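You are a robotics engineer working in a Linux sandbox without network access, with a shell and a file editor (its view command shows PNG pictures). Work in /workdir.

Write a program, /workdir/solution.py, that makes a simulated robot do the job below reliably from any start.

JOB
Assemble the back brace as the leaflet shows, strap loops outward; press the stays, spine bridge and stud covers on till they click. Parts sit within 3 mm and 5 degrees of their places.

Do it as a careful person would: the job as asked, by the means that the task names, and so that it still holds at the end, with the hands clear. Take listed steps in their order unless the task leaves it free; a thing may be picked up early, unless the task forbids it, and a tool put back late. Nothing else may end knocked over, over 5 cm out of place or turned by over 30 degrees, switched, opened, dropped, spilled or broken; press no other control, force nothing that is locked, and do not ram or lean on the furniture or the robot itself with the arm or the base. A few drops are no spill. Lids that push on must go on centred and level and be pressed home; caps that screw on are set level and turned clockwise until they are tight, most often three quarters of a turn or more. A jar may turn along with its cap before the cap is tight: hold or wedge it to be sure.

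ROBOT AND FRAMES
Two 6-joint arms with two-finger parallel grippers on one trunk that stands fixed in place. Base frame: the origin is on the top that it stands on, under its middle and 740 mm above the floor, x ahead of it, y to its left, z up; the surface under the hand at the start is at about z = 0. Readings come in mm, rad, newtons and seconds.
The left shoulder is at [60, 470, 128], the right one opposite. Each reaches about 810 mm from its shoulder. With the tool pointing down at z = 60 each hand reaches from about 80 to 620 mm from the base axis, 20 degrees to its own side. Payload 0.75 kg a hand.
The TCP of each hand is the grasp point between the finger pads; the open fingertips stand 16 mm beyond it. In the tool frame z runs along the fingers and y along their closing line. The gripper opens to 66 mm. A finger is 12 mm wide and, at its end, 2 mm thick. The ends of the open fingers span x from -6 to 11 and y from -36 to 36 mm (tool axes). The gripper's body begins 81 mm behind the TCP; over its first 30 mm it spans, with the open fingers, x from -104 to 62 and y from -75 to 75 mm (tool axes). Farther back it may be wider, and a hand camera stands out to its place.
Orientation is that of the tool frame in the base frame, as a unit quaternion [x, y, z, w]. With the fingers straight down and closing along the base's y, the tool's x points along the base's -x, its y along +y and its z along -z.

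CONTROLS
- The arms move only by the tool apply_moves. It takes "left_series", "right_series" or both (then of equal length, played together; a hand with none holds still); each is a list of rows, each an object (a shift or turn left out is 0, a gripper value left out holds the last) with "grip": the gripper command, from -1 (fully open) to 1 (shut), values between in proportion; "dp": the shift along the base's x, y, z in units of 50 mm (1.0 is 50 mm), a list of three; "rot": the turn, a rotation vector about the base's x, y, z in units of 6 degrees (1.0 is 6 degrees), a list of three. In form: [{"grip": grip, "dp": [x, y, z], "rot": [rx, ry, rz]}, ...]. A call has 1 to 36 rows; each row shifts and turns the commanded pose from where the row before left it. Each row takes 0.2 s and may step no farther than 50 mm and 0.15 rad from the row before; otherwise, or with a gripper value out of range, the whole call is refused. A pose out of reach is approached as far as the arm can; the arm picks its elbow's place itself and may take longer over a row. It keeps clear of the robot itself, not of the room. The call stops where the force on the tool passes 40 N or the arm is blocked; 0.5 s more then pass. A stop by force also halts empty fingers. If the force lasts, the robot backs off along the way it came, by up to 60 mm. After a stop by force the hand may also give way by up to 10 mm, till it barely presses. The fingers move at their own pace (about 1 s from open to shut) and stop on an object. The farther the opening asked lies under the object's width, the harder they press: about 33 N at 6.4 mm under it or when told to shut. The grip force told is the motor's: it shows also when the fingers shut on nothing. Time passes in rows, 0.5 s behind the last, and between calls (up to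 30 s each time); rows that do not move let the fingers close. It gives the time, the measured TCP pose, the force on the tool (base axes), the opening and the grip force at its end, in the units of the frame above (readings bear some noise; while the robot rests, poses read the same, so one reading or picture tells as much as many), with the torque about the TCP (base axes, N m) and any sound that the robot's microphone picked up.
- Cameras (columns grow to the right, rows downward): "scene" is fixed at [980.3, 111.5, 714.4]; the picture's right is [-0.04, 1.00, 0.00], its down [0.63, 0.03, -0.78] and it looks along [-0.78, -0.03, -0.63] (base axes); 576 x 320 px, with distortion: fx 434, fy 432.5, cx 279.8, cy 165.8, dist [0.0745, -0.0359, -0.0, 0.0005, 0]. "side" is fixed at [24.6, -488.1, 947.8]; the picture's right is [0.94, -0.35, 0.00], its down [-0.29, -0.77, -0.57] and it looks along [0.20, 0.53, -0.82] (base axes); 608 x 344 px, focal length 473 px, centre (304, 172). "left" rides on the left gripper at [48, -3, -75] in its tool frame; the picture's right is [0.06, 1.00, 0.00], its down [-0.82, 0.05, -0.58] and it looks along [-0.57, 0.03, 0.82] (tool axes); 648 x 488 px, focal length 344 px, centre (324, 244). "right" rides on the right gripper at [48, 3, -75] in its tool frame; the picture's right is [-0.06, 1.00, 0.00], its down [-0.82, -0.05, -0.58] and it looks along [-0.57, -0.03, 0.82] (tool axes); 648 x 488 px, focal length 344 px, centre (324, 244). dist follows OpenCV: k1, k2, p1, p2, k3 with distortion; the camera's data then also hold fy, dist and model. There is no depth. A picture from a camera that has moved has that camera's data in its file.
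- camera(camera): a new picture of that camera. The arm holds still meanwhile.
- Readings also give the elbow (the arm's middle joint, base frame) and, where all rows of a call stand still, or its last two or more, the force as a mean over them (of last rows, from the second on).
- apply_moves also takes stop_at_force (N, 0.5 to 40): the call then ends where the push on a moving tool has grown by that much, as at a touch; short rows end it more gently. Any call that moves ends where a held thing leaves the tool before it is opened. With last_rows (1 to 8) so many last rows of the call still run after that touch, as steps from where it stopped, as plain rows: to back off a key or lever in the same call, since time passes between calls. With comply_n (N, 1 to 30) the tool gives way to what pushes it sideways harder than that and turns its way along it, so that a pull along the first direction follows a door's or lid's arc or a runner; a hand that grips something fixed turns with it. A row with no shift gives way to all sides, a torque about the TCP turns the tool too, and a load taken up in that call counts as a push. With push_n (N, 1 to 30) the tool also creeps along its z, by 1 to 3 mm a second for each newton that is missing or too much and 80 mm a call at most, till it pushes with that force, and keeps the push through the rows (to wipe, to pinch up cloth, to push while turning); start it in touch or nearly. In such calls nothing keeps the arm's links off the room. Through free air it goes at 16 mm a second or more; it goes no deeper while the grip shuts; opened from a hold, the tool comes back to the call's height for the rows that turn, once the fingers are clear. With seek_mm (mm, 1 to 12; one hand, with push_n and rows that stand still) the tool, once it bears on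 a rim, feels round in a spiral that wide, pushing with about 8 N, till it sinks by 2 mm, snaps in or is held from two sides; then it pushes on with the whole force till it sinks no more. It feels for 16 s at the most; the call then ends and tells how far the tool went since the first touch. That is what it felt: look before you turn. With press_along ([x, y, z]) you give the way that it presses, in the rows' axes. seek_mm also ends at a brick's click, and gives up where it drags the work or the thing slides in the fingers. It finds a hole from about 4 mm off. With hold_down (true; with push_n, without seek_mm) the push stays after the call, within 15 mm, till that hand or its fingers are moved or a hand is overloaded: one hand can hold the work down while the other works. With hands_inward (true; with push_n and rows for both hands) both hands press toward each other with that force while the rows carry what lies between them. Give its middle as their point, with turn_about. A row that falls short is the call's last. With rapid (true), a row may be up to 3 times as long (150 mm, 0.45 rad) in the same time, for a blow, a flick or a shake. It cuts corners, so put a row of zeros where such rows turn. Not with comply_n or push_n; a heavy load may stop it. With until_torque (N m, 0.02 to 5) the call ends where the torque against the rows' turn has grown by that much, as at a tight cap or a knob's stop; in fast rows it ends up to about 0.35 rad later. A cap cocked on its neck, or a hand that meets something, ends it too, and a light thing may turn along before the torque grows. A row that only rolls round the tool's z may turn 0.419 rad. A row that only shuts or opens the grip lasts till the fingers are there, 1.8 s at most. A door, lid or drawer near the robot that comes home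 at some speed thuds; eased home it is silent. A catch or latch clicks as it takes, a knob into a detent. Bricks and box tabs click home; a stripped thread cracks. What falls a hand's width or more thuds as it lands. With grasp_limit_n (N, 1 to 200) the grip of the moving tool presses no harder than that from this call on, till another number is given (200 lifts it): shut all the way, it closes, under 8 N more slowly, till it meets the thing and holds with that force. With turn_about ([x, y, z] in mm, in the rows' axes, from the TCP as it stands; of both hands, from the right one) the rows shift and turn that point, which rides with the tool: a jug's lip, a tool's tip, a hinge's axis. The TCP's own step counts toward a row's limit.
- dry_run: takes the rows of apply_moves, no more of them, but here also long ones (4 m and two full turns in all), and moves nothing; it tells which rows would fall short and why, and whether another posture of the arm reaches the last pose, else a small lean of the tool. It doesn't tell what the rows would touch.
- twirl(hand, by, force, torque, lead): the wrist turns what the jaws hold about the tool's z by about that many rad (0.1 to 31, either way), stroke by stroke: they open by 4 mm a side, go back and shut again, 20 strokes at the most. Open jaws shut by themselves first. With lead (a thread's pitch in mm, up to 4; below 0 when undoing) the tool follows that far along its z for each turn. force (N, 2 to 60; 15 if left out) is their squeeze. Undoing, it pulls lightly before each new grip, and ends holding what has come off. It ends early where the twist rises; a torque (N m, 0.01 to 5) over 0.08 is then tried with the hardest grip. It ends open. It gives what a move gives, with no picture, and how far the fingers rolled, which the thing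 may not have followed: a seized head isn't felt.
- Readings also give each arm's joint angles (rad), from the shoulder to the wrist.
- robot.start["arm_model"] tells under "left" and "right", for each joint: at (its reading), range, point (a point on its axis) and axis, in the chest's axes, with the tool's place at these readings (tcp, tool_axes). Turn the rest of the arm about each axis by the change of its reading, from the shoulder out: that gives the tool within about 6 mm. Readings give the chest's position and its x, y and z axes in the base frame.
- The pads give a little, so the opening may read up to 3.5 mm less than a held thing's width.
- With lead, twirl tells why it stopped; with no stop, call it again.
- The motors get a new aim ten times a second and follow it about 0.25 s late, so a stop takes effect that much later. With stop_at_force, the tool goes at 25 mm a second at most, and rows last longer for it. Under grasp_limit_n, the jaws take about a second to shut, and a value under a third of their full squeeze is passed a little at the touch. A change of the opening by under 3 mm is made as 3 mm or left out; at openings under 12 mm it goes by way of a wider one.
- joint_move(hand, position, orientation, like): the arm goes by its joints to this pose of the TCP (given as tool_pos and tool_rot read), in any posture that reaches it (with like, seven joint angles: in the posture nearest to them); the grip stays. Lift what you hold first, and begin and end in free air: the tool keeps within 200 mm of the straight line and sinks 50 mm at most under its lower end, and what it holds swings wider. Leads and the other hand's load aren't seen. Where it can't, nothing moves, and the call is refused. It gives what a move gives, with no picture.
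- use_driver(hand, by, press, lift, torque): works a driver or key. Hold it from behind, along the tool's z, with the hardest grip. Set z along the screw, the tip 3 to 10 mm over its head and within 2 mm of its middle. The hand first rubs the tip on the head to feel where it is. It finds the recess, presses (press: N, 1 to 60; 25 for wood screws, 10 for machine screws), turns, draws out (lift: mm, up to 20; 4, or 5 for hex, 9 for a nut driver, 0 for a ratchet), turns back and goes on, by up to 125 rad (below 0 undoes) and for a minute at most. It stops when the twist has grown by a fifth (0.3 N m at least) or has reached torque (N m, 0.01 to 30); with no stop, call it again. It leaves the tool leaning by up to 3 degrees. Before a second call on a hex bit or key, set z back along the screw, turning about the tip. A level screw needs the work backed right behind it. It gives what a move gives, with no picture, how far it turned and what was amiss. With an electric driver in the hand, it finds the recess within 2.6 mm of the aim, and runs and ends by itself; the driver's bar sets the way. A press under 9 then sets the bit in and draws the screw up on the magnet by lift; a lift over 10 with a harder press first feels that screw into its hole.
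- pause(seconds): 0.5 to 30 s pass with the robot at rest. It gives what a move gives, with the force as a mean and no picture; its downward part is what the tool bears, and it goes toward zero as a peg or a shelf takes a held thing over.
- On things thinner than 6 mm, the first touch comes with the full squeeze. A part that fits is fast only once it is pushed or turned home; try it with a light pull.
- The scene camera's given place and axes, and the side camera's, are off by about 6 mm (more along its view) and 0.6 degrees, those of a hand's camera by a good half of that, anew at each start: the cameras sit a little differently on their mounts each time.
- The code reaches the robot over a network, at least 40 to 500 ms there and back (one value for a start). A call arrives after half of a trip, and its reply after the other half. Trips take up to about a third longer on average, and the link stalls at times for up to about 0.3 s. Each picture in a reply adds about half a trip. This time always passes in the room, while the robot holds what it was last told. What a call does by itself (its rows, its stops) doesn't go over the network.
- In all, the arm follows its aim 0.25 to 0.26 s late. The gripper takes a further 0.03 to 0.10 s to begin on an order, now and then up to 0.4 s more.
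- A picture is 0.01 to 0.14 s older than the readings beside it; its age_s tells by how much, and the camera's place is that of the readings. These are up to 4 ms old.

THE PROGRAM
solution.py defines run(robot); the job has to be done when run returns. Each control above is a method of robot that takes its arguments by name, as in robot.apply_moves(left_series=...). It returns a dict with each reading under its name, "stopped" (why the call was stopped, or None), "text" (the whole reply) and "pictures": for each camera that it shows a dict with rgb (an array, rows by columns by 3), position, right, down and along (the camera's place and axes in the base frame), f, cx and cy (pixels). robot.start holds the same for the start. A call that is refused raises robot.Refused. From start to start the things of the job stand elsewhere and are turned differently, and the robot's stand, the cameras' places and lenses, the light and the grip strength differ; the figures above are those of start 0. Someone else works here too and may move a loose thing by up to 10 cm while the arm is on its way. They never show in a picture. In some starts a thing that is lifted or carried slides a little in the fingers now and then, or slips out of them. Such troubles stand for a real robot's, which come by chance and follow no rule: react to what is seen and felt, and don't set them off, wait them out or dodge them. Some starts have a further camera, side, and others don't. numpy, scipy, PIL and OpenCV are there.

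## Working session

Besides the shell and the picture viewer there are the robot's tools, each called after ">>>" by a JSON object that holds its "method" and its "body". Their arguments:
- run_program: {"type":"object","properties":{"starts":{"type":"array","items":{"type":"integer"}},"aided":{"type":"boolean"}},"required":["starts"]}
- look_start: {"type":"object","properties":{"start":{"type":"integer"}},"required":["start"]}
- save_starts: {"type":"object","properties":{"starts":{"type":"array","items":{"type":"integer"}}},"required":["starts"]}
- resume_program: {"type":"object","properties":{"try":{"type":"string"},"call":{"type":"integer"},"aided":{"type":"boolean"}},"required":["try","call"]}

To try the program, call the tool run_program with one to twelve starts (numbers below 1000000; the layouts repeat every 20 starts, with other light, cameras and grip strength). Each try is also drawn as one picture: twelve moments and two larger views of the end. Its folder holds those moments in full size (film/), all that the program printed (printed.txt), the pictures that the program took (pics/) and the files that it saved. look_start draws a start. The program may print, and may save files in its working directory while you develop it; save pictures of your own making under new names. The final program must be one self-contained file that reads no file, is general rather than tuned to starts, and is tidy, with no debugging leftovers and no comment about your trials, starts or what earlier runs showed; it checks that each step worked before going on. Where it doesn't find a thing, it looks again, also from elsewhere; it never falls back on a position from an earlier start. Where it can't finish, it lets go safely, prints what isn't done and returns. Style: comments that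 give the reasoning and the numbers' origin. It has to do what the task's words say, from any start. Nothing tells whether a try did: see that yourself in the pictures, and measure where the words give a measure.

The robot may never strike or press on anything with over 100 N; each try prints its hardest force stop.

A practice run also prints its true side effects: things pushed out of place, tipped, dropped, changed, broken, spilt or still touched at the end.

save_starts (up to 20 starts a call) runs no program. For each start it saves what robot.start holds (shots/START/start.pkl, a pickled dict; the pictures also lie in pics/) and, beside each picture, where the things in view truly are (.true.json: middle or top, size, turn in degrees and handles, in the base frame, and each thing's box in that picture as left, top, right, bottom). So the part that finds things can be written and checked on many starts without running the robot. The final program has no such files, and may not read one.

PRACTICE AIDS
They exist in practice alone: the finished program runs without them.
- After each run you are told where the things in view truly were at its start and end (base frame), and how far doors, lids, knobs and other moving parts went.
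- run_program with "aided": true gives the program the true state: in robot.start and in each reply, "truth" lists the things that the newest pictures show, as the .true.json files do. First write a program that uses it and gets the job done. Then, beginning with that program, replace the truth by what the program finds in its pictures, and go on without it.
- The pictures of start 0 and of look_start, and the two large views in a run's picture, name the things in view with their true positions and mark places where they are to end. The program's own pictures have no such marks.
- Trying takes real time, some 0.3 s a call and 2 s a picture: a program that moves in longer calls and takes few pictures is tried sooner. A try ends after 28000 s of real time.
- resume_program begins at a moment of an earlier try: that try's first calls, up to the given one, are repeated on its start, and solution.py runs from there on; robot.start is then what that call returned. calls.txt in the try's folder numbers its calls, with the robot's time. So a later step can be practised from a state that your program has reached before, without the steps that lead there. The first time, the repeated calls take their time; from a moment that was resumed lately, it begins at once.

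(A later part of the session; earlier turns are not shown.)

View /tmp/m.png

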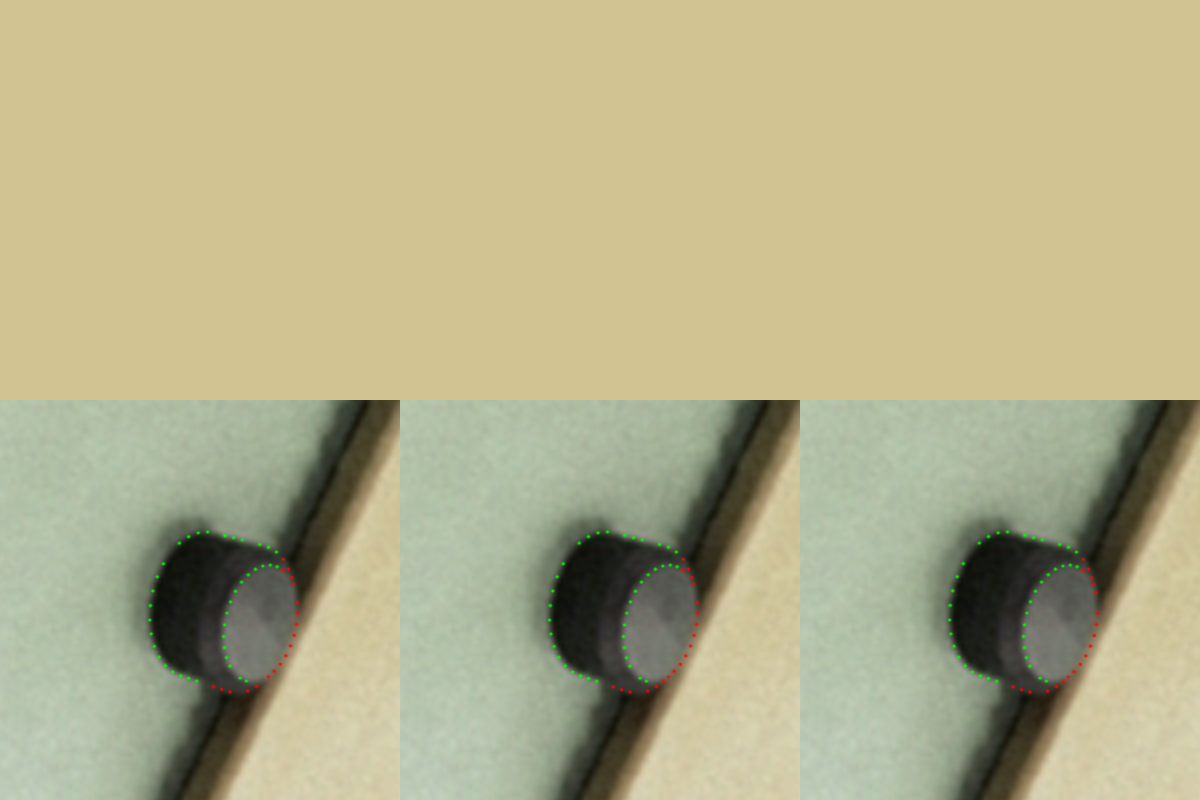

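```bash
cd /workdir; wc -l src/*.py; cat src/0_head.py src/a_math.py
```

```text
    11 src/0_head.py
    83 src/a_math.py
   124 src/b_shape.py
   248 src/c_parts.py
   200 src/d_view.py
    38 src/e_fingers.py
   419 src/f_arm.py
   116 src/g_room.py
   344 src/h_find.py
   178 src/i_plan.py
   569 src/j_job.py
  2330 total
"""Assembles the back brace as its leaflet shows: four stays, the spine bridge, two pulley carriers
with their strap loops outward, six pulleys, two pulley covers and four stud covers.

The guides take in misses of little more than a millimetre, while the arms' readings are out by
several mm and degrees.  So each arm first learns its errors from hand-camera views of the panel,
and all work is then done in the panel's frame.  The table is surveyed, and each part is looked at
again before it is gripped, in the fingers together with its place, and after it has been let go.
A part that has to click counts as fitted only when the click has been heard.  Whatever goes wrong
leads to a fresh survey and another try.
"""

import contextlib
import copy
import functools
import itertools

import cv2
import numpy as np
from scipy.linalg import block_diag
from scipy.optimize import linprog
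from scipy.spatial import ConvexHull
from scipy.spatial.transform import Rotation

# ----------------------------------------------------------------------------------------------
# Poses.  Lengths are in mm and angles in rad; a pose is a 4 x 4 matrix.
# ----------------------------------------------------------------------------------------------

X, Y, Z = np.eye(3)
DEG = np.pi / 180


def unit(v):
    v = np.asarray(v, float)
    return v / np.maximum(np.linalg.norm(v, axis=-1, keepdims=True), 1e-12)


def wrap(angle, period=2 * np.pi):
    return (angle + period / 2) % period - period / 2


def rot(vector):
    return cv2.Rodrigues(np.asarray(vector, float))[0]


def rotvec(matrix):
    return Rotation.from_matrix(matrix).as_rotvec()


def pose(position=(0, 0, 0), axes=None):
    T = np.eye(4)
    T[:3, 3] = position
    if axes is not None:
        T[:3, :3] = axes
    return T


def level(x, y, z, yaw=0.0):
    return pose((x, y, z), rot(Z * yaw))


def inv(T):
    return pose(-T[:3, :3].T @ T[:3, 3], T[:3, :3].T)


def apply(T, points):
    return np.asarray(points, float) @ T[:3, :3].T + T[:3, 3]


def nudged(T, step):
    """T shifted by step[:3] and turned about its own origin by step[3:], in the outer axes."""
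    return pose(T[:3, 3] + step[:3], rot(step[3:]) @ T[:3, :3])


def gap(T, start):
    """The step for which nudged(start, step) is T."""
    return np.r_[T[:3, 3] - start[:3, 3], rotvec(T[:3, :3] @ start[:3, :3].T)]


def raised(T, height):
    return pose(T[:3, 3] + Z * height, T[:3, :3])


def yaw_of(T):
    return np.arctan2(T[1, 0], T[0, 0])


def tilt_of(T):
    return np.arccos(np.clip(T[2, 2], -1, 1))


def spread(*sigmas):
    """Covariance of a step from three standard deviations in mm and three in degrees."""
    return np.diag((np.array(sigmas, float) * [1, 1, 1, DEG, DEG, DEG]) ** 2)
```

```bash
cd /workdir; cat src/e_fingers.py src/f_arm.py
```

```text
# ----------------------------------------------------------------------------------------------
# The fingers in the hand camera's picture.
# ----------------------------------------------------------------------------------------------

# A finger's contour as its camera sees it: tool x, distance outside half the opening, tool z.  It
# runs down the back of the finger, across the tip and up the pad (measured by the parallax between
# several openings; the tip is 16 mm beyond the TCP, as the robot's data say).
FINGER = np.array([[19.5, 26.2, -39.6], [8.55, 1.8, 16], [8.6, 0.05, 16], [-1.2, 0, 15.8], [-18, 4.6, -29.6]])
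# The round root of the finger, which fills the sides of the picture when the jaws are nearly shut.
FINGER_ROOT = np.array([[29, 8, -49.3], [29, 60, -49.3], [10, 60, -62], [10, 8, -62]])
TIP = np.array([3.7, 0, 16])  # middle between the two fingertips, in the tool frame


def finger_points(points, opening, side):
    return (points + Y * opening / 2) * [1, side, 1]


def finger_shape(opening):
    shape = Shape()
    for side in (-1, 1):
        line = finger_points(FINGER, opening, side)
        for a, b, outward in zip(line, line[1:], (X, X, -side * Y, -side * Y)):
            shape.edge(a, b, -Z, Z, outward, DARK)
    return shape.finish()


def free_of_fingers(view, mount, opening):
    """The pixels that the fingers leave free; mount is the camera's pose in the tool frame."""
    covered = np.zeros(view.free.shape, np.uint8)
    for side in (-1, 1):
        line = view.project(finger_points(FINGER, opening, side), mount)
        back, pad = (line[i] + 1500 * unit(line[i] - line[j]) for i, j in ((0, 1), (4, 3)))
        root = view.project(finger_points(FINGER_ROOT, opening, side), mount)
        for outline in (np.vstack([back, line, pad, [pad + [side * 2000, 0]]]), root):
            cv2.fillPoly(covered, [np.rint(outline).astype(np.int32)], 1)
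    return cv2.dilate(covered, np.ones((7, 7), np.uint8)) == 0

# ----------------------------------------------------------------------------------------------
# An arm: its kinematics, what its readings get wrong, and moves that allow for its friction.
# ----------------------------------------------------------------------------------------------

DOWN = np.diag([-1.0, 1.0, -1.0])  # fingers straight down, closing along y
FULL_OPENING = 66.0
WRIST_FOLD, WRIST_REACH = 215.0, 566.0  # shoulder to wrist; the controller gives about 180 to 575
MAST_BERTH = 85.0  # the mast's radius of 22, half the wrist's width of 90, and some room
HOVER = 70.0  # fingertips' height for a close look; the studs reach 39 mm
RUN_IN = 26.0  # mm that Arm.settle needs above its target
ROW_SHIFT, ROW_TURN = 35.0, 0.135  # below the 50 mm and 0.15 rad that a row may step
# A moving joint trails its command by its friction over its stiffness, and all rest a little off
# it for their weight (rad, shoulder to wrist; read off slow sweeps to and fro).
FRICTION = np.array([4.5, 11.5, 7.0, 4.0, 2.5, 5.0]) / 1000
STIFFNESS = np.array([43, 265, 227, 10.4, 37, 10.4]) * 1000  # N mm for each rad
DROOP = np.array([0.0, 0.039, 0.033, 0.1, 0.05, 0.0]) / 1000  # rad for each mm of the gripper's lever


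class Trouble(Exception):
    """A step went wrong in a way that a fresh look and another try may mend."""


def orthonormal(columns):
    left, _, right = np.linalg.svd(np.transpose(columns))
    return left @ right


def leaning(yaw=0.0, pitch=0.0):
    """Tool axes, turned by yaw from DOWN, with the fingertips swung away from the camera by pitch."""
    return rot(Z * yaw) @ rot(-Y * pitch) @ DOWN


def turning(axes, points, about):
    """The step of a pose at `about` for a unit turn round each axis: one column each."""
    return np.vstack([np.cross(axes, about - points).T, np.transpose(axes)])


def shifting(pivot, about):
    """Turns a step of a body about the pivot into the same step about another point."""
    return np.c_[np.eye(6, 3), turning(np.eye(3), pivot, about)]


class Chain:
    """The six joints as robot.start["arm_model"] gives them."""

    def __init__(self, model, chest):
        self.used = [i for i, (low, high) in enumerate(model["range"]) if low < high]
        self.at, self.range, self.points, self.axes = (
            np.array(model[key], float)[self.used] for key in ("at", "range", "point", "axis"))
        self.points, self.axes = self.points + chest, unit(self.axes)
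        self.tool = pose(np.add(model["tcp"], chest), orthonormal(model["tool_axes"]))
        self.shoulder = self.points[1]
        self.wrist = apply(inv(self.tool), self.points[4])

    def forward(self, joints):
        """The tool's pose, and each joint's axis and a point on it."""
        T, axes, points = np.eye(4), np.empty((6, 3)), np.empty((6, 3))
        for i, (axis, point) in enumerate(zip(self.axes, self.points)):
            axes[i], points[i] = T[:3, :3] @ axis, apply(T, point)
            turn = rot(axis * (joints[i] - self.at[i]))
            T = T @ pose(point - turn @ point, turn)
        return T @ self.tool, axes, points

    def inverse(self, target, joints):
        """Newton's method from the given joints on."""
        for _ in range(40):
            T, axes, points = self.forward(joints)
            step = np.linalg.solve(turning(axes, points, T[:3, 3]), gap(target, T))
            largest = np.abs(step).max()
            joints = joints + step * min(1, 0.4 / max(largest, 1e-9))
            if largest < 1e-4:
                return joints
        raise Trouble("the arm cannot reach where it has to go")

    def stretch(self, target):
        """The distance from shoulder to wrist at that pose."""
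        return np.linalg.norm(apply(target, self.wrist) - self.shoulder)

    def posture(self, target):
        """The joints that reach the pose with the elbow up."""
        out, now = apply(target, self.wrist) - self.shoulder, self.points[4] - self.shoulder
        swing = wrap(np.arctan2(out[1], out[0]) - np.arctan2(now[1], now[0]))
        joints = self.at + np.eye(6)[0] * swing * self.axes[0, 2]
        T, axes, _ = self.forward(joints)
        joints[5] += wrap(yaw_of(target) - yaw_of(T)) * np.sign(axes[5, 2])
        joints = self.inverse(target, joints)
        joints[5] = wrap(joints[5])
        return joints

    def within(self, joints, margin):
        return ((joints > self.range[:, 0] + margin) & (joints < self.range[:, 1] - margin)).all()

    def reaches(self, target):
        """Whether the pose can be planned for, with enough to spare for corrections."""
        out = (apply(target, self.wrist) - self.shoulder)[:2]
        # The mast stands at the origin, and the arm's links pass over the line from shoulder to wrist.
        berth = np.linalg.norm(self.shoulder[:2] + out * np.clip(-self.shoulder[:2] @ out / (out @ out), 0, 1))
        if berth > MAST_BERTH and WRIST_FOLD < self.stretch(target) <= WRIST_REACH + 4:
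            with contextlib.suppress(Trouble):
                joints = self.posture(target)
                return self.within(joints, 0.12) and joints[4] > 0.5  # a straight wrist steers badly
        return False


class Arm:
    """Poses are true ones, in the frame in which the panel is located, unless they are called read."""

    # Unknown at the start: the joints' zeros (the robot's data give 2 to 6 degrees in all), where
    # the arm stands from the panel, and what the fingers leave open about the camera's mount.
    PRIOR = np.diag(1 / np.r_[(np.array([0.1, 1.5, 1.5, 3.0, 2.5, 3.0]) * DEG) ** 2,
                              np.diag(spread(40, 40, 6, 0.4, 0.4, 6)), np.diag(spread(0.4, 0.4, 0.6, 0.2, 0.2, 0.2))])
    UNEXPLAINED = spread(0.2, 0.2, 0.2, 0.06, 0.06, 0.06)  # of the camera's pose, once these are known

    def __init__(self, robot, hand):
        self.robot, self.hand = robot, hand
        self.side = 1 if hand == "left" else -1
        start = robot.start
        self.chain = Chain(start["arm_model"][hand], np.array(start["chest position"]))
        self.base = np.eye(4)  # the robot's base frame in the world frame, roughly
        self.errors, self.covariance = np.zeros(18), np.linalg.inv(self.PRIOR)
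        self.sightings = []
        self.clicks = 0
        self.astray = False  # whether the commanded pose is another than the rows add up to
        self.joints = self.chain.at
        self.note(start)
        self.find_mount(start["pictures"].get(hand) or robot.camera(camera=hand)["pictures"][hand])
        self.start_afresh()

    # Readings and their errors.

    def call(self, control, **arguments):
        try:
            reply = getattr(self.robot, control)(**arguments)
        except self.robot.Refused as refusal:
            raise Trouble(f"the robot refused: {refusal}") from None
        self.clicks += any(sound in str(reply.get("heard")) for sound in ("snap", "click"))
        self.astray |= "out of reach" in reply["text"]
        if self.hand + "_tool_pos" in reply:
            self.note(reply)
        return reply

    def note(self, reply):
        """The joints are told to a thousandth of a rad only, so they are worked back from the pose."""
        read = pose(reply[self.hand + "_tool_pos"], Rotation.from_quat(reply[self.hand + "_tool_rot"]).as_matrix())
        self.joints = self.chain.inverse(read, np.array(reply[self.hand + "_joint angles"])[self.chain.used])
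        self.opening = reply[self.hand + "_grip_width"]
        self.force = np.array(reply[self.hand + "_force"])
        self.reply = reply  #DEBUG

    def stand(self):
        """The robot's base frame as this arm's sightings place it."""
        shoulder = pose(self.chain.shoulder)
        return nudged(self.base @ shoulder, self.errors[6:12]) @ inv(shoulder)

    def tool(self, joints=None):
        """The tool's pose at those readings, else at the latest."""
        return self.stand() @ self.chain.forward((self.joints if joints is None else joints) + self.errors[:6])[0]

    def rates(self, joints, about):
        """The step of a pose that rides with the tool at `about`, for a unit turn of each joint."""
        _, axes, points = self.chain.forward(joints + self.errors[:6])
        stand = self.stand()
        return turning(axes @ stand[:3, :3].T, apply(stand, points), about)

    def solve(self, target, near=None):
        """The readings at which the tool truly has that pose."""
        target = inv(self.stand()) @ target
        joints = self.chain.posture(target) if near is None else self.chain.inverse(target, near + self.errors[:6])
        return joints - self.errors[:6]

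    def reaches(self, target):
        return self.chain.reaches(inv(self.stand()) @ target)

    def stretch(self, target):
        return self.chain.stretch(inv(self.stand()) @ target)

    def shoulder(self):
        return apply(self.stand(), self.chain.shoulder)

    def overhead(self, T, height):
        """T with the fingertips at least that high, drawn toward the shoulder if the reach demands it."""
        T = raised(T, max(height - apply(T, TIP)[2], 0))
        inward = unit((self.shoulder() - T[:3, 3]) * [1, 1, 0])
        for _ in range(100):
            if self.stretch(T) <= WRIST_REACH + 4:
                break
            T = pose(2 * inward) @ T
        return T

    def hover(self, tool):
        """Where to look from before going to that pose.  Drawn back along its own axis, a leaning
        hand keeps the spot in the picture."""
        height = max(HOVER - apply(tool, TIP)[2], RUN_IN)
        return self.overhead(tool @ pose(Z * height / min(tool[2, 2], -0.6)), HOVER)

    # The camera.

    def find_mount(self, picture):
        """The camera's true pose on the gripper, from where it sees the fingers."""
        camera = pose(picture["position"], orthonormal([picture[key] for key in ("right", "down", "along")]))
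        self.read_mount = inv(self.chain.forward(self.joints)[0]) @ camera
        guess = inv(self.read_mount)
        lever = shifting(np.zeros(3), guess[:3, 3])
        fit = Fit([View(picture, np.eye(4))], finger_shape(self.opening), guess,
                  lever @ spread(2.2, 2.2, 4.5, 0.35, 0.35, 0.35) @ lever.T)
        self.finger_mount = inv(fit.pose)

    def camera(self, joints):
        """The camera's pose, and its step for each of the unknown errors."""
        tool = self.tool(joints)
        camera = tool @ nudged(self.finger_mount, self.errors[12:])
        about = camera[:3, 3]
        stand = shifting(self.shoulder(), about)
        return camera, np.c_[self.rates(joints, about), stand, np.kron(np.eye(2), tool[:3, :3])]

    def look(self):
        """A new view.  The camera's place as it is told leads back to the joints' readings."""
        picture = self.call("camera", camera=self.hand)["pictures"][self.hand]
        camera = pose(picture["position"], orthonormal([picture[key] for key in ("right", "down", "along")]))
        joints = self.chain.inverse(camera @ inv(self.read_mount), self.joints)
        view = View(picture, self.camera(joints)[0])
        view.arm, view.joints, view.opening = self, joints, self.opening
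        view.free = free_of_fingers(view, self.finger_mount, self.opening)
        return view

    def sight(self, view, guess=None):
        """Fits the panel to a view.  Returns the fit and the camera's pose that it implies.
        A guess is a camera pose and its covariance about the world's origin."""
        camera, rates = self.camera(view.joints)
        if guess is None:
            lever = shifting(camera[:3, 3], np.zeros(3))
            guess = camera, lever @ (rates @ self.covariance @ rates.T + 2 * self.UNEXPLAINED) @ lever.T
        view.camera = guess[0]
        fit = Fit([view], PANEL, np.eye(4), guess[1])
        view.camera = camera
        return fit, inv(fit.pose) @ guess[0]

    def learn(self, view, fit, camera):
        """Adds a sighting and solves for the errors again, from all sightings so far."""
        lever = shifting(camera[:3, 3], np.zeros(3))
        information = lever.T @ fit.information @ lever
        information = np.linalg.solve(np.eye(6) + information @ self.UNEXPLAINED, information)
        self.sightings.append((view.joints, camera, information))
        for iteration in range(4):
            normal, pull = self.PRIOR.copy(), -self.PRIOR @ self.errors
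            for joints, seen, information in self.sightings:
                expected, rates = self.camera(joints)
                miss = gap(seen, expected)
                # A sighting that disagrees with the rest loses weight, once it has had its say.
                weight = 1 if seen is camera and iteration < 2 else 1 / (1 + miss @ information @ miss / 20)
                normal += weight * rates.T @ information @ rates
                pull += weight * rates.T @ information @ miss
            self.covariance = np.linalg.inv(normal)
            self.errors = self.errors + self.covariance @ pull
        view.camera = self.camera(view.joints)[0]

    # Moving.

    def sag(self, joints):
        """How far each joint rests off its command, for the weight that hangs from it."""
        return self.drift - DROOP * self.rates(joints, apply(self.tool(joints), -120 * Z))[2]

    def start_afresh(self):
        self.drift, self.friction = np.zeros(6), FRICTION
        self.take_aim()

    def take_aim(self):
        """Rows count from the commanded pose, which is unknown at the start and after a row has been
        stopped or has fallen short, and creeps by a millimetre or two in a thousand rows.  A move by
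        joints to where the arm stands anyway sets it."""
        self.astray = False
        self.command = self.joints - self.sag(self.joints)
        self.aim = self.chain.forward(self.command)[0]
        like = np.zeros(7)
        like[self.chain.used] = self.command
        with contextlib.suppress(Trouble):  # the aim is then some mm out, which the drift takes up
            self.call("joint_move", hand=self.hand, position=list(self.aim[:3, 3]), like=list(like),
                      orientation=list(Rotation.from_matrix(self.aim[:3, :3]).as_quat()))

    def rows(self, rows):
        return self.call("apply_moves", **{self.hand + "_series": rows})

    def send(self, commands, opening=None, rest=1, shift=ROW_SHIFT):
        """Takes the commanded joints through the given ones, in rows of at most `shift` mm, and ends
        with `rest` rows that stand still."""
        rows = []
        for command in commands:
            change, pace = command - self.command, 0
            for joints in np.linspace(self.command, command, 5):
                T, axes, points = self.chain.forward(joints)
                step = turning(axes, points, T[:3, 3]) @ change
                pace = max(pace, np.linalg.norm(step[:3]) / shift, np.linalg.norm(step[3:]) / ROW_TURN)
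            count = int(max(pace, np.abs(change).max() / ROW_TURN)) + 1
            for joints in np.linspace(self.command, command, count + 1)[1:]:
                aim = self.chain.forward(joints)[0]
                step = gap(aim, self.aim)
                rows.append({"dp": list(step[:3] / 50), "rot": list(step[3:] / (6 * DEG))})
                self.aim = aim
            self.command = command
        rows += [{} for _ in range(rest)]
        if opening is not None:
            rows[0]["grip"] = 1 - 2 * opening / FULL_OPENING
        for first in range(0, len(rows), 36):
            stopped = self.rows(rows[first:first + 36])["stopped"]
            if stopped:
                self.rows([{"dp": [0, 0, 0.3]}] * 2 + [{}])  # a move by joints has to begin in free air
                self.take_aim()
                raise Trouble(f"the {self.hand} arm was stopped: {stopped}")

    def follow(self, path, **options):
        """Takes the readings through the given joints: each command leads by its joint's friction."""
        commands, before = [], self.joints
        for joints in path:
            went, before = joints - before, joints
            commands.append(joints - self.sag(joints) + self.friction * np.clip(went / (0.3 * FRICTION), -1, 1))
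        self.send(commands, **options)
        # What is left of a miss after a clear move is learnt as drift and friction, a little at a time.
        miss = np.clip(self.joints - path[-1], -0.008, 0.008) * (np.abs(went) > 2 * FRICTION)
        self.drift = self.drift + 0.15 * miss
        self.friction = np.clip(self.friction - 0.1 * miss * np.sign(went), FRICTION / 2, FRICTION * 2)

    def straight(self, target, pitch=20.0):
        """Joints along the straight line from the tool to the target."""
        start, path = self.tool(), [self.joints]
        step = gap(target, start)
        count = int(np.linalg.norm(step[:3]) / pitch) + 1
        for share in np.arange(1, count + 1) / count:
            path.append(self.solve(nudged(start, step * share), path[-1]))
        return path[1:]

    def slide(self, target, **options):
        self.follow(self.straight(target), **options)

    def miss(self, target, point):
        """What a point of the tool still lacks to its place in the target pose."""
        return apply(target, point) - apply(self.tool(), point)

    def sink(self, depth, target=None, point=TIP, gain=0.5):
        """A short step down, steering a point of the tool toward its place in the target pose.

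        Going down keeps shoulder, elbow and wrist sliding, so they follow small corrections; the
        controller scatters their aims by half a millimetre, hence the gain.  The other joints
        stand still, and are taken across their play only where they are out."""
        now = self.tool()
        rates = self.rates(self.joints, apply(now, point))
        across = unit(rates[:3, 0])
        miss = np.zeros(3) if target is None else self.miss(target, point) * [1, 1, 0]
        shift = gain * (miss - across * (miss @ across)) - Z * depth
        change = np.linalg.solve(rates, np.r_[shift, 0, 0, 0])
        command = self.command + change
        turns = np.zeros(6)
        if abs(miss @ across) > 0.25:
            turns[0] = miss @ across / np.linalg.norm(rates[:3, 0])
        yaw = 0 if target is None else gap(target, now)[5] - turns[0] * rates[5, 0]
        if abs(yaw) > 0.25 * DEG:
            turns[5] = yaw / rates[5, 5]
        still = [0, 3, 5]
        turns += change * (np.abs(change) > 0.001)
        command[still] = (self.joints - self.sag(self.joints) + turns + 0.8 * self.friction * np.sign(turns))[still]
        self.send([command], shift=2.0)

    def settle(self, target, point=TIP, steps=4):
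        """Comes down on the target in steps of 2.5 mm."""
        final = self.solve(target, self.joints)
        above = self.solve(raised(target, 2.5 * steps), final)
        self.follow([self.solve(raised(target, 2.5 * steps + 14), above)], rest=0)
        self.follow([above], shift=6.0)
        for left in range(steps, 0, -1):
            self.sink(max(1.6, -self.miss(target, point)[2] / left), target, point, 0.8 if left == steps else 0.5)
            if self.miss(target, point)[2] > -0.8:
                break
        return self.miss(target, point)

    def lower(self, target, point=TIP, entry=0.0, stop=0.0):
        """Comes down to `stop` mm above the target, or till something bears about 5 N (the arm gives
        0.9 N for each mm that it lags), and returns the height that is left.  Below the entry the
        work guides the hand, so it is steered no longer."""
        self.settle(raised(target, entry + 3), point)
        lag, height = 0.0, -self.miss(target, point)[2]
        while height > stop + 0.6 and lag < (5.5 if self.force[2] > 3.5 else 9):
            guided = height < entry - 3.5
            depth = np.clip(height - stop, 2, 4) if guided and lag < 1.5 else 2.0
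            self.sink(depth, None if guided else target, point)
            before, height = height, -self.miss(target, point)[2]
            lag = max(lag + depth - (before - height), 0)
            self.debug_trace(self.miss(target, point))  #DEBUG
        return height

    def relax(self):
        """Takes back whatever the arm bears on."""
        self.follow([self.joints], shift=8.0)

    def jaws(self, opening):
        self.rows([{"grip": 1 - 2 * opening / FULL_OPENING}])

    def push(self, joints, force):
        """Bears straight down at those joints' pose.  The arm is a spring that is softer in some
        directions than in others, so each joint is commanded past them by its own share."""
        torques = -force * self.rates(joints, apply(self.tool(joints), TIP))[2]
        self.send([joints - self.sag(joints) + torques / STIFFNESS], shift=4.0)

    def press(self, forces):
        """Bears down with these forces in turn till something clicks.  A push that is not straight
        does not get the work home, and a stretched arm is so stiff along its length that a millimetre
        makes 8 N; so wherever the fingertips stray, the next push aims back.  From 30 N on it also
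        rocks a little, which frees both the work and the joints' friction."""
        start = aim = self.tool()
        joints, short = self.joints, 0.0
        rock = unit(np.cross(self.rates(joints, start[:3, 3])[:3, 0], Z))
        for force in forces:
            if self.clicks:
                break
            rock = -rock
            joints = self.solve(pose(rock * (force >= 30)) @ aim, joints)
            self.push(joints, force + short)
            short = np.clip(short + 0.6 * (force - self.force[2]), -8, 8)
            aim = pose(0.7 * self.miss(start, TIP) * [1, 1, 0]) @ aim
            self.debug_trace(np.r_[self.force.round(), self.miss(start, TIP)])  #DEBUG
```

```bash
cd /workdir; cat src/b_shape.py src/d_view.py
```

```text
# ----------------------------------------------------------------------------------------------
# Shapes: edges to match against pictures, and convex solids that hide what lies behind them.
# ----------------------------------------------------------------------------------------------

# An edge is sought where a mix of red, green and blue falls from its inside to its outside.
# EITHER stands for a change of brightness in either direction.
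UNSEEN, BRIGHT, DARK, PURPLE, ORANGE, WHITE, GREY, EITHER = range(-1, 7)
MIXES = np.array([[0.33, 0.34, 0.33], [-0.33, -0.34, -0.33], [0.35, -1.0, 0.55],
                  [1.0, -0.6, -0.5], [0.0, 0.2, 0.8], [-0.9, 0.0, 0.9], [0.33, 0.34, 0.33]], np.float32)
EDGE_PITCH = 1.5  # mm between the points taken along an edge


def circle(radius, x=0.0, y=0.0, corners=24):
    angles = np.arange(corners) * 2 * np.pi / corners
    radius = radius / np.cos(np.pi / corners)  # puts the middles of the sides on the circle
    return np.c_[x + radius * np.cos(angles), y + radius * np.sin(angles)]


def rectangle(x0, x1, y0, y1):
    return np.array([[x0, y0], [x1, y0], [x1, y1], [x0, y1]], float)


def rounded(corners, radii, steps=4):
    """A convex outline with its corners rounded."""
    corners = np.asarray(corners, float)
    points = []
    for i, radius in enumerate(radii):
        a, b = unit(corners[i - 1] - corners[i]), unit(corners[(i + 1) % len(radii)] - corners[i])
        if not radius:
            points.append(corners[i])
            continue
        centre = corners[i] + unit(a + b) * radius / np.sin(np.arccos(a @ b) / 2)
        first = np.arctan2(a[0], -a[1])
        for angle in first + np.linspace(0, np.pi - np.arccos(a @ b), steps + 1):
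            points.append(centre + radius * np.array([np.cos(angle), np.sin(angle)]))
    return np.array(points)


class Shape:
    """Outlines run anticlockwise seen from above; z = 0 is the underside."""

    def __init__(self):
        self.rows = []
        self.solids = []
        self.corners = []

    def edge(self, a, b, face, other, outward, mix, crease=UNSEEN):
        """An edge between two faces.  It shows as part of the contour where just one of them faces
        the camera, and where both do only if a mix for such a crease is given."""
        count = max(1, int(np.linalg.norm(b - a) / EDGE_PITCH + 0.37))
        share = (np.arange(count) + 0.5)[:, None] / count
        rest = np.r_[unit(b - a), face, other, outward, mix, crease]
        self.rows.append(np.c_[a + share * (b - a), np.tile(rest, (count, 1))])

    def solid(self, points):
        planes = ConvexHull(points).equations
        self.solids.append(planes[np.unique(planes.round(3), axis=0, return_index=True)[1]])
        self.corners.append(np.asarray(points, float))

    def loft(self, rings, mix, crease=UNSEEN, upright=True, foot=True):
        """A solid through rings of (height, outline), from the bottom up.  upright and foot tell
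        whether the edges between the rings, and those of the lowest ring, can be seen."""
        rings = [np.c_[outline, np.full(len(outline), z)] for z, outline in rings]
        self.solid(np.vstack(rings))
        if mix is None:
            return
        count = len(rings[0])
        along = np.roll(rings[0], -1, 0) - rings[0]
        outward = unit(np.cross(along, Z))
        sides = [unit(np.cross(along, high - low)) for low, high in zip(rings, rings[1:])]
        faces = [np.tile(-Z, (count, 1))] + sides + [np.tile(Z, (count, 1))]
        for k, ring in enumerate(rings):
            for i in range(count):
                if foot or k:
                    self.edge(ring[i], ring[(i + 1) % count], faces[k + 1][i], faces[k][i], outward[i],
                              mix, crease if k == len(sides) else UNSEEN)
                if upright and k < len(sides):
                    self.edge(ring[i], rings[k + 1][i], sides[k][i - 1], sides[k][i],
                              unit(outward[i - 1] + outward[i]), mix)

    def prism(self, outline, low, high, mix, **options):
        self.loft([(low, outline), (high, outline)], mix, **options)

    def rim(self, outline, z, mix, crease=None, hole=False):
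        """The border of an upper face, or of a hole in one."""
        ring = np.c_[outline, np.full(len(outline), z)]
        for a, b in zip(ring, np.roll(ring, -1, 0)):
            outward = unit(np.cross(b - a, Z)) * (-1 if hole else 1)
            self.edge(a, b, Z, outward, outward, mix, mix if crease is None else crease)

    def finish(self, swell=0.02):
        """Drops the edges along which one solid merely joins another.  By about `swell` all edges may
        seem to lie farther out or in, as the light falls on their roundings; a fit solves for that
        too, or it would take it for a change of distance."""
        self.swell = swell
        self.hull = np.vstack(self.corners + [np.zeros((0, 3))])
        rows = np.vstack(self.rows)
        keep = np.ones(len(rows), bool)
        for planes in self.solids:
            here = (rows[:, :3] @ planes[:, :3].T + planes[:, 3]).max(1)
            beyond = ((rows[:, :3] + 0.3 * rows[:, 12:15]) @ planes[:, :3].T + planes[:, 3]).max(1)
            on_side = (np.abs(rows[:, :3] @ planes[:, :3].T + planes[:, 3])
                       + 9 * (np.abs(planes[:, 2]) > 0.9)).min(1) < 0.05
            keep &= ~((beyond < 0.01) & (on_side | (here < -0.05)))
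        rows = rows[keep]
        self.point, self.along, self.face, self.other, self.outward = np.split(rows[:, :15], 5, 1)
        self.mix, self.crease = rows[:, 15:].astype(int).T
        return self

    def tipped(self, turn):
        """Its pose when it is tipped by that rotation vector, with its middle over the origin, on the ground."""
        T = pose(axes=rot(turn)) @ pose(-Z * self.hull[:, 2].max() / 2)
        return raised(T, -apply(T, self.hull)[:, 2].min())

    def turned(self, turn):
        shape, T = copy.copy(self), self.tipped(turn)
        shape.point, shape.hull = apply(T, self.point), apply(T, self.hull)
        shape.along, shape.face, shape.other, shape.outward = (
            vectors @ T[:3, :3].T for vectors in (self.along, self.face, self.other, self.outward))
        shape.corners = [apply(T, corners) for corners in self.corners]
        shape.solids = [planes @ inv(T) for planes in self.solids]
        return shape


# ----------------------------------------------------------------------------------------------
# Pictures: projecting shapes, and fitting their poses to the edges that are seen.
# ----------------------------------------------------------------------------------------------

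class View:
    """A picture of a hand camera with the camera's pose."""

    def __init__(self, picture, camera):
        self.rgb = picture["rgb"]
        self.smooth = cv2.GaussianBlur(self.rgb.astype(np.float32), (0, 0), 0.7)
        self.size = np.array(self.rgb.shape[1::-1])
        self.f = picture["f"]
        self.centre = np.array([picture["cx"], picture["cy"]]) - 0.5  # pixel centres are whole numbers
        self.camera = camera
        self.free = np.ones(self.rgb.shape[:2], bool)  # where the hand itself hides nothing

    def project(self, points, camera=None):
        local = apply(inv(self.camera if camera is None else camera), points)
        return local[..., :2] / np.maximum(local[..., 2:], 1.0) * self.f + self.centre

    def rays(self, pixels):
        flat = (np.asarray(pixels, float) - self.centre) / self.f
        return np.concatenate([flat, np.ones_like(flat[..., :1])], -1) @ self.camera[:3, :3].T

    def on_plane(self, pixels, z):
        rays = self.rays(pixels)
        return self.camera[:3, 3] + rays * (z - self.camera[2, 3]) / np.minimum(rays[..., 2:], -1e-3)

    def shows(self, pixels, margin=3):
        """Which of the pixels lie inside the picture and clear of the fingers."""
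        inside = ((pixels > margin) & (pixels < self.size - 1 - margin)).all(-1)
        at = np.clip(np.rint(pixels), 0, self.size - 1).astype(int)
        return inside & self.free[at[..., 1], at[..., 0]]

    def colours(self, pixels):
        pixels = np.asarray(pixels, np.float32)
        flat = pixels.reshape(-1, pixels.shape[-2], 2)
        values = cv2.remap(self.smooth, flat, None, cv2.INTER_LINEAR, borderMode=cv2.BORDER_REPLICATE)
        return values.reshape(pixels.shape[:-1] + (3,))


def hidden(points, eye, shape, T, margin=0.0):
    """Which points lie behind the shape at pose T, taken wider by the margin."""
    points, eye = apply(inv(T), points), apply(inv(T), eye)
    result = np.zeros(len(points), bool)
    for planes in shape.solids:
        offset = planes[:, 3] - margin * np.hypot(planes[:, 0], planes[:, 1])
        first = planes[:, :3] @ eye + offset
        rate = (points - eye) @ planes[:, :3].T
        with np.errstate(divide="ignore", invalid="ignore"):
            crossing = -first / rate
        enter = np.where(rate < 0, crossing, 0).max(1)
        leave = np.where(rate >= 0, crossing, 1).min(1)
        result |= enter < np.minimum(leave, 1)
    return result


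class Edges:
    """The points on the edges of a shape at pose T that a view should show."""

    def __init__(self, view, shape, T, others=(), camera=None):
        self.camera, self.f = view.camera if camera is None else camera, view.f
        eye = self.camera[:3, 3]
        sight = unit(apply(inv(T), eye) - shape.point)
        face, other = (sight * shape.face).sum(1), (sight * shape.other).sum(1)
        # A crease counts only where the face below it is seen broadly enough to tell the two apart.
        crease = (face > 0) & (other > np.where(shape.crease == shape.mix, 0, 0.2)) & (shape.crease != UNSEEN)
        point, along, outward = apply(T, shape.point), shape.along @ T[:3, :3].T, shape.outward @ T[:3, :3].T
        pixel = view.project(point, self.camera)
        keep = crease | ((face * other < 0) & (shape.mix != UNSEEN))
        keep &= view.shows(pixel) & ((point - eye) @ self.camera[:3, 2] > 20)
        probe = point + 0.4 * outward + 0.3 * T[:3, 2]
        for body, margin in [((shape, T), 0)] + [(body, 1.2) for body in others]:
            if keep.any():
                keep[keep] = ~hidden(probe[keep], eye, *body, margin)
        normal = unit((view.project(point + 0.1 * along, self.camera) - pixel)[:, ::-1] * [1, -1])
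        normal *= np.sign((normal * (view.project(point + 0.1 * outward, self.camera) - pixel)).sum(1))[:, None]
        # Points that crowd into the same few pixels would only repeat one another.
        index, mix = np.flatnonzero(keep), np.where(crease, shape.crease, shape.mix)
        patches = np.c_[np.floor(pixel / 3), np.rint(normal * 1.2), mix][index]
        index = np.sort(index[np.unique(patches, axis=0, return_index=True)[1]])
        self.point, self.pixel, self.normal, self.mix = point[index], pixel[index], normal[index], mix[index]

    def __len__(self):
        return len(self.point)

    def search(self, view, reach):
        """How steeply each point's mix falls at each whole pixel within reach along its normal."""
        steps = np.arange(-reach - 1, reach + 2)
        line = self.pixel[:, None] + steps[:, None] * self.normal[:, None]
        tangent = (self.normal[:, ::-1] * [1, -1])[:, None]
        colours = sum(view.colours(line + side * tangent) for side in (-1.0, 0.0, 1.0)) / 3
        values = (colours * MIXES[self.mix][:, None]).sum(-1)
        slope = (values[:, :-2] - values[:, 2:]) / 2
        slope = np.where((self.mix == EITHER)[:, None], np.abs(slope), slope)
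        self.steps = steps[1:-1]
        self.slope = np.where(view.shows(line[:, 1:-1], 0), slope, 0)
        # Peaks, placed between the pixels by a parabola.
        before, at, after = self.slope[:, :-2], self.slope[:, 1:-1], self.slope[:, 2:]
        peak = (at >= before) & (at > after) & (at > 1.5) & (before != 0) & (after != 0)
        self.peak_at = self.steps[1:-1] + 0.5 * (before - after) / np.minimum(before - 2 * at + after, -1e-6)
        self.peak_height = np.where(peak, at, 0)

    def match(self, shift, width):
        """The likeliest peak for each point if it is expected `shift` pixels out: miss and weight."""
        miss = self.peak_at - shift[:, None]
        score = self.peak_height ** 0.7 * np.exp(-0.5 * (miss / (1.5 * width + 0.5)) ** 2)
        rows, best = np.arange(len(self)), score.argmax(1)
        height = self.peak_height[rows, best]
        miss = np.where(height > 0, miss[rows, best], 99.0)
        return miss, height ** 2 / (height ** 2 + 25) / (1 + (miss / width) ** 2) ** 2

    def rates(self, pivot):
        """Pixels along the normals for each mm and rad of a step about the pivot, and each mm of swell."""
        local = apply(inv(self.camera), self.point)
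        depth = local[:, 2:]
        pull = np.c_[self.normal, -(self.normal * local[:, :2]).sum(1, keepdims=True) / depth] * self.f / depth
        pull = pull @ self.camera[:3, :3].T
        return np.c_[pull, np.cross(self.point - pivot, pull), self.f / depth]


class Fit:
    """The pose of a shape that suits both the views and what was known before: a guess with its
    covariance.  others are the bodies, (shape, pose) each, that may hide it."""

    NOISE = 0.7  # px; edges are found to 0.15 px, but neighbouring points share their errors

    def __init__(self, views, shape, guess, covariance, others=()):
        self.pose, self.covariance = guess, covariance
        self.count, self.seen, self.support, self.weakest, self.balance = 0, 0, 0.0, 0.0, -np.inf
        prior = block_diag(np.linalg.inv(covariance), shape.swell ** -2)
        step = np.zeros(7)
        # Three rounds, each with the edges projected afresh and ever less width, in px, for a match.
        for number, widths in enumerate(((4, 3, 2), (2, 1.3, 1), (1, 0.7, 0.6, 0.6))):
            sets = [(view, Edges(view, shape, self.pose, others)) for view in views]
            sets = [(view, edges) for view, edges in sets if len(edges)]
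            if not sets:
                return
            rates = [edges.rates(self.pose[:3, 3]) for _, edges in sets]
            blur = np.sqrt(max(((J[:, :6] @ covariance) * J[:, :6]).sum(1).mean() for J in rates))
            for view, edges in sets:
                edges.search(view, int(np.clip(3.5 * blur + 4, 6, 60)) if number == 0 else 6)
            here, J = np.r_[gap(self.pose, guess), 0], np.vstack(rates)
            step[:6] = self.scan(sets, rates, covariance) if number == 0 and blur > 1 else 0
            for width in widths:
                matches = [edges.match(rate @ step, width * min(1, blur / 2 + 0.5) if width > 1 else width)
                           for (_, edges), rate in zip(sets, rates)]
                miss, weight = (np.concatenate(column) for column in zip(*matches))
                scaled = J.T * weight / max(self.NOISE, width / 2) ** 2
                step += np.linalg.solve(scaled @ J + prior, scaled @ miss - prior @ (here + step))
            self.pose = nudged(self.pose, step[:6])
        self.covariance = np.linalg.inv(scaled @ J + prior)[:6, :6]
        self.information = np.linalg.inv(self.covariance) - prior[:6, :6]
        self.sets, self.miss, self.weight, self.swell = sets, miss, weight, step[6]  #DEBUG
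        met = np.abs(miss) < 1.2
        self.count, self.seen, self.support = len(met), int(met.sum()), met.mean()
        # Points met closely less the others; unlike the support, this does not favour a plainer shape.
        self.balance = (2 / (1 + miss ** 4) - 1).sum()
        # A bar's long sides say nothing of a shift along it, so the support is also taken for the
        # one direction in which it is least.  The two misses that weigh most are put down to chance.
        rest = J[np.argsort((J @ np.linalg.inv(J.T @ J + prior) * J).sum(1) * ~met)[:-2]]
        self.weakest = np.linalg.eigvals(np.linalg.solve(rest.T @ rest + prior, J[met].T @ J[met] + prior)).real.min()

    @property
    def good(self):
        """A thing that is there meets three quarters of its edge points or more; wood grain, print and
        shadows can meet 0.4 by chance."""
        return self.support > 0.5 and self.weakest > 0.25 and self.seen > 12

    @property
    def quality(self):
        return (self.support + self.weakest) / 2

    @property
    def merit(self):
        """For comparing different shapes.  By balance alone a short stay could pass for a long one."""
        return max(self.balance, 1) * self.quality

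    def scan(self, sets, rates, covariance):
        """Tries steps all over the range of doubt, so that the fit starts at the right edges."""
        J = np.vstack(rates)[:, :6]
        root = np.linalg.cholesky(covariance)
        _, gain, axes = np.linalg.svd(J @ root / np.sqrt(len(J)), full_matrices=False)
        basis = root @ axes.T  # one standard deviation each; they move the edges by `gain` pixels
        random = np.random.default_rng(0)
        best, radius = np.zeros((1, len(gain))), np.full(len(gain), 1.3)
        for blur in np.geomspace(max(1.2, gain[0] / 4), 1.2, 3):
            trials = np.repeat(best, 1500 // len(best), 0)
            trials = np.vstack([best, trials + random.normal(size=trials.shape) * radius])
            score = -0.004 * len(J) * (trials ** 2).sum(1)
            for (_, edges), rate in zip(sets, rates):
                near = np.exp(-0.5 * ((edges.steps[:, None, None] - edges.peak_at) / blur) ** 2)
                table = (near * edges.peak_height / (edges.peak_height + 8)).max(2)
                at = np.rint(trials @ (rate[:, :6] @ basis).T).astype(int) - edges.steps[0]
                score += table[np.clip(at, 0, len(table) - 1), np.arange(len(edges))].sum(1)
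            best = trials[np.argsort(-score)[:10]]
            radius = np.minimum(radius * 0.7, blur / np.maximum(gain, 1e-6))
        return basis @ best[0]
```

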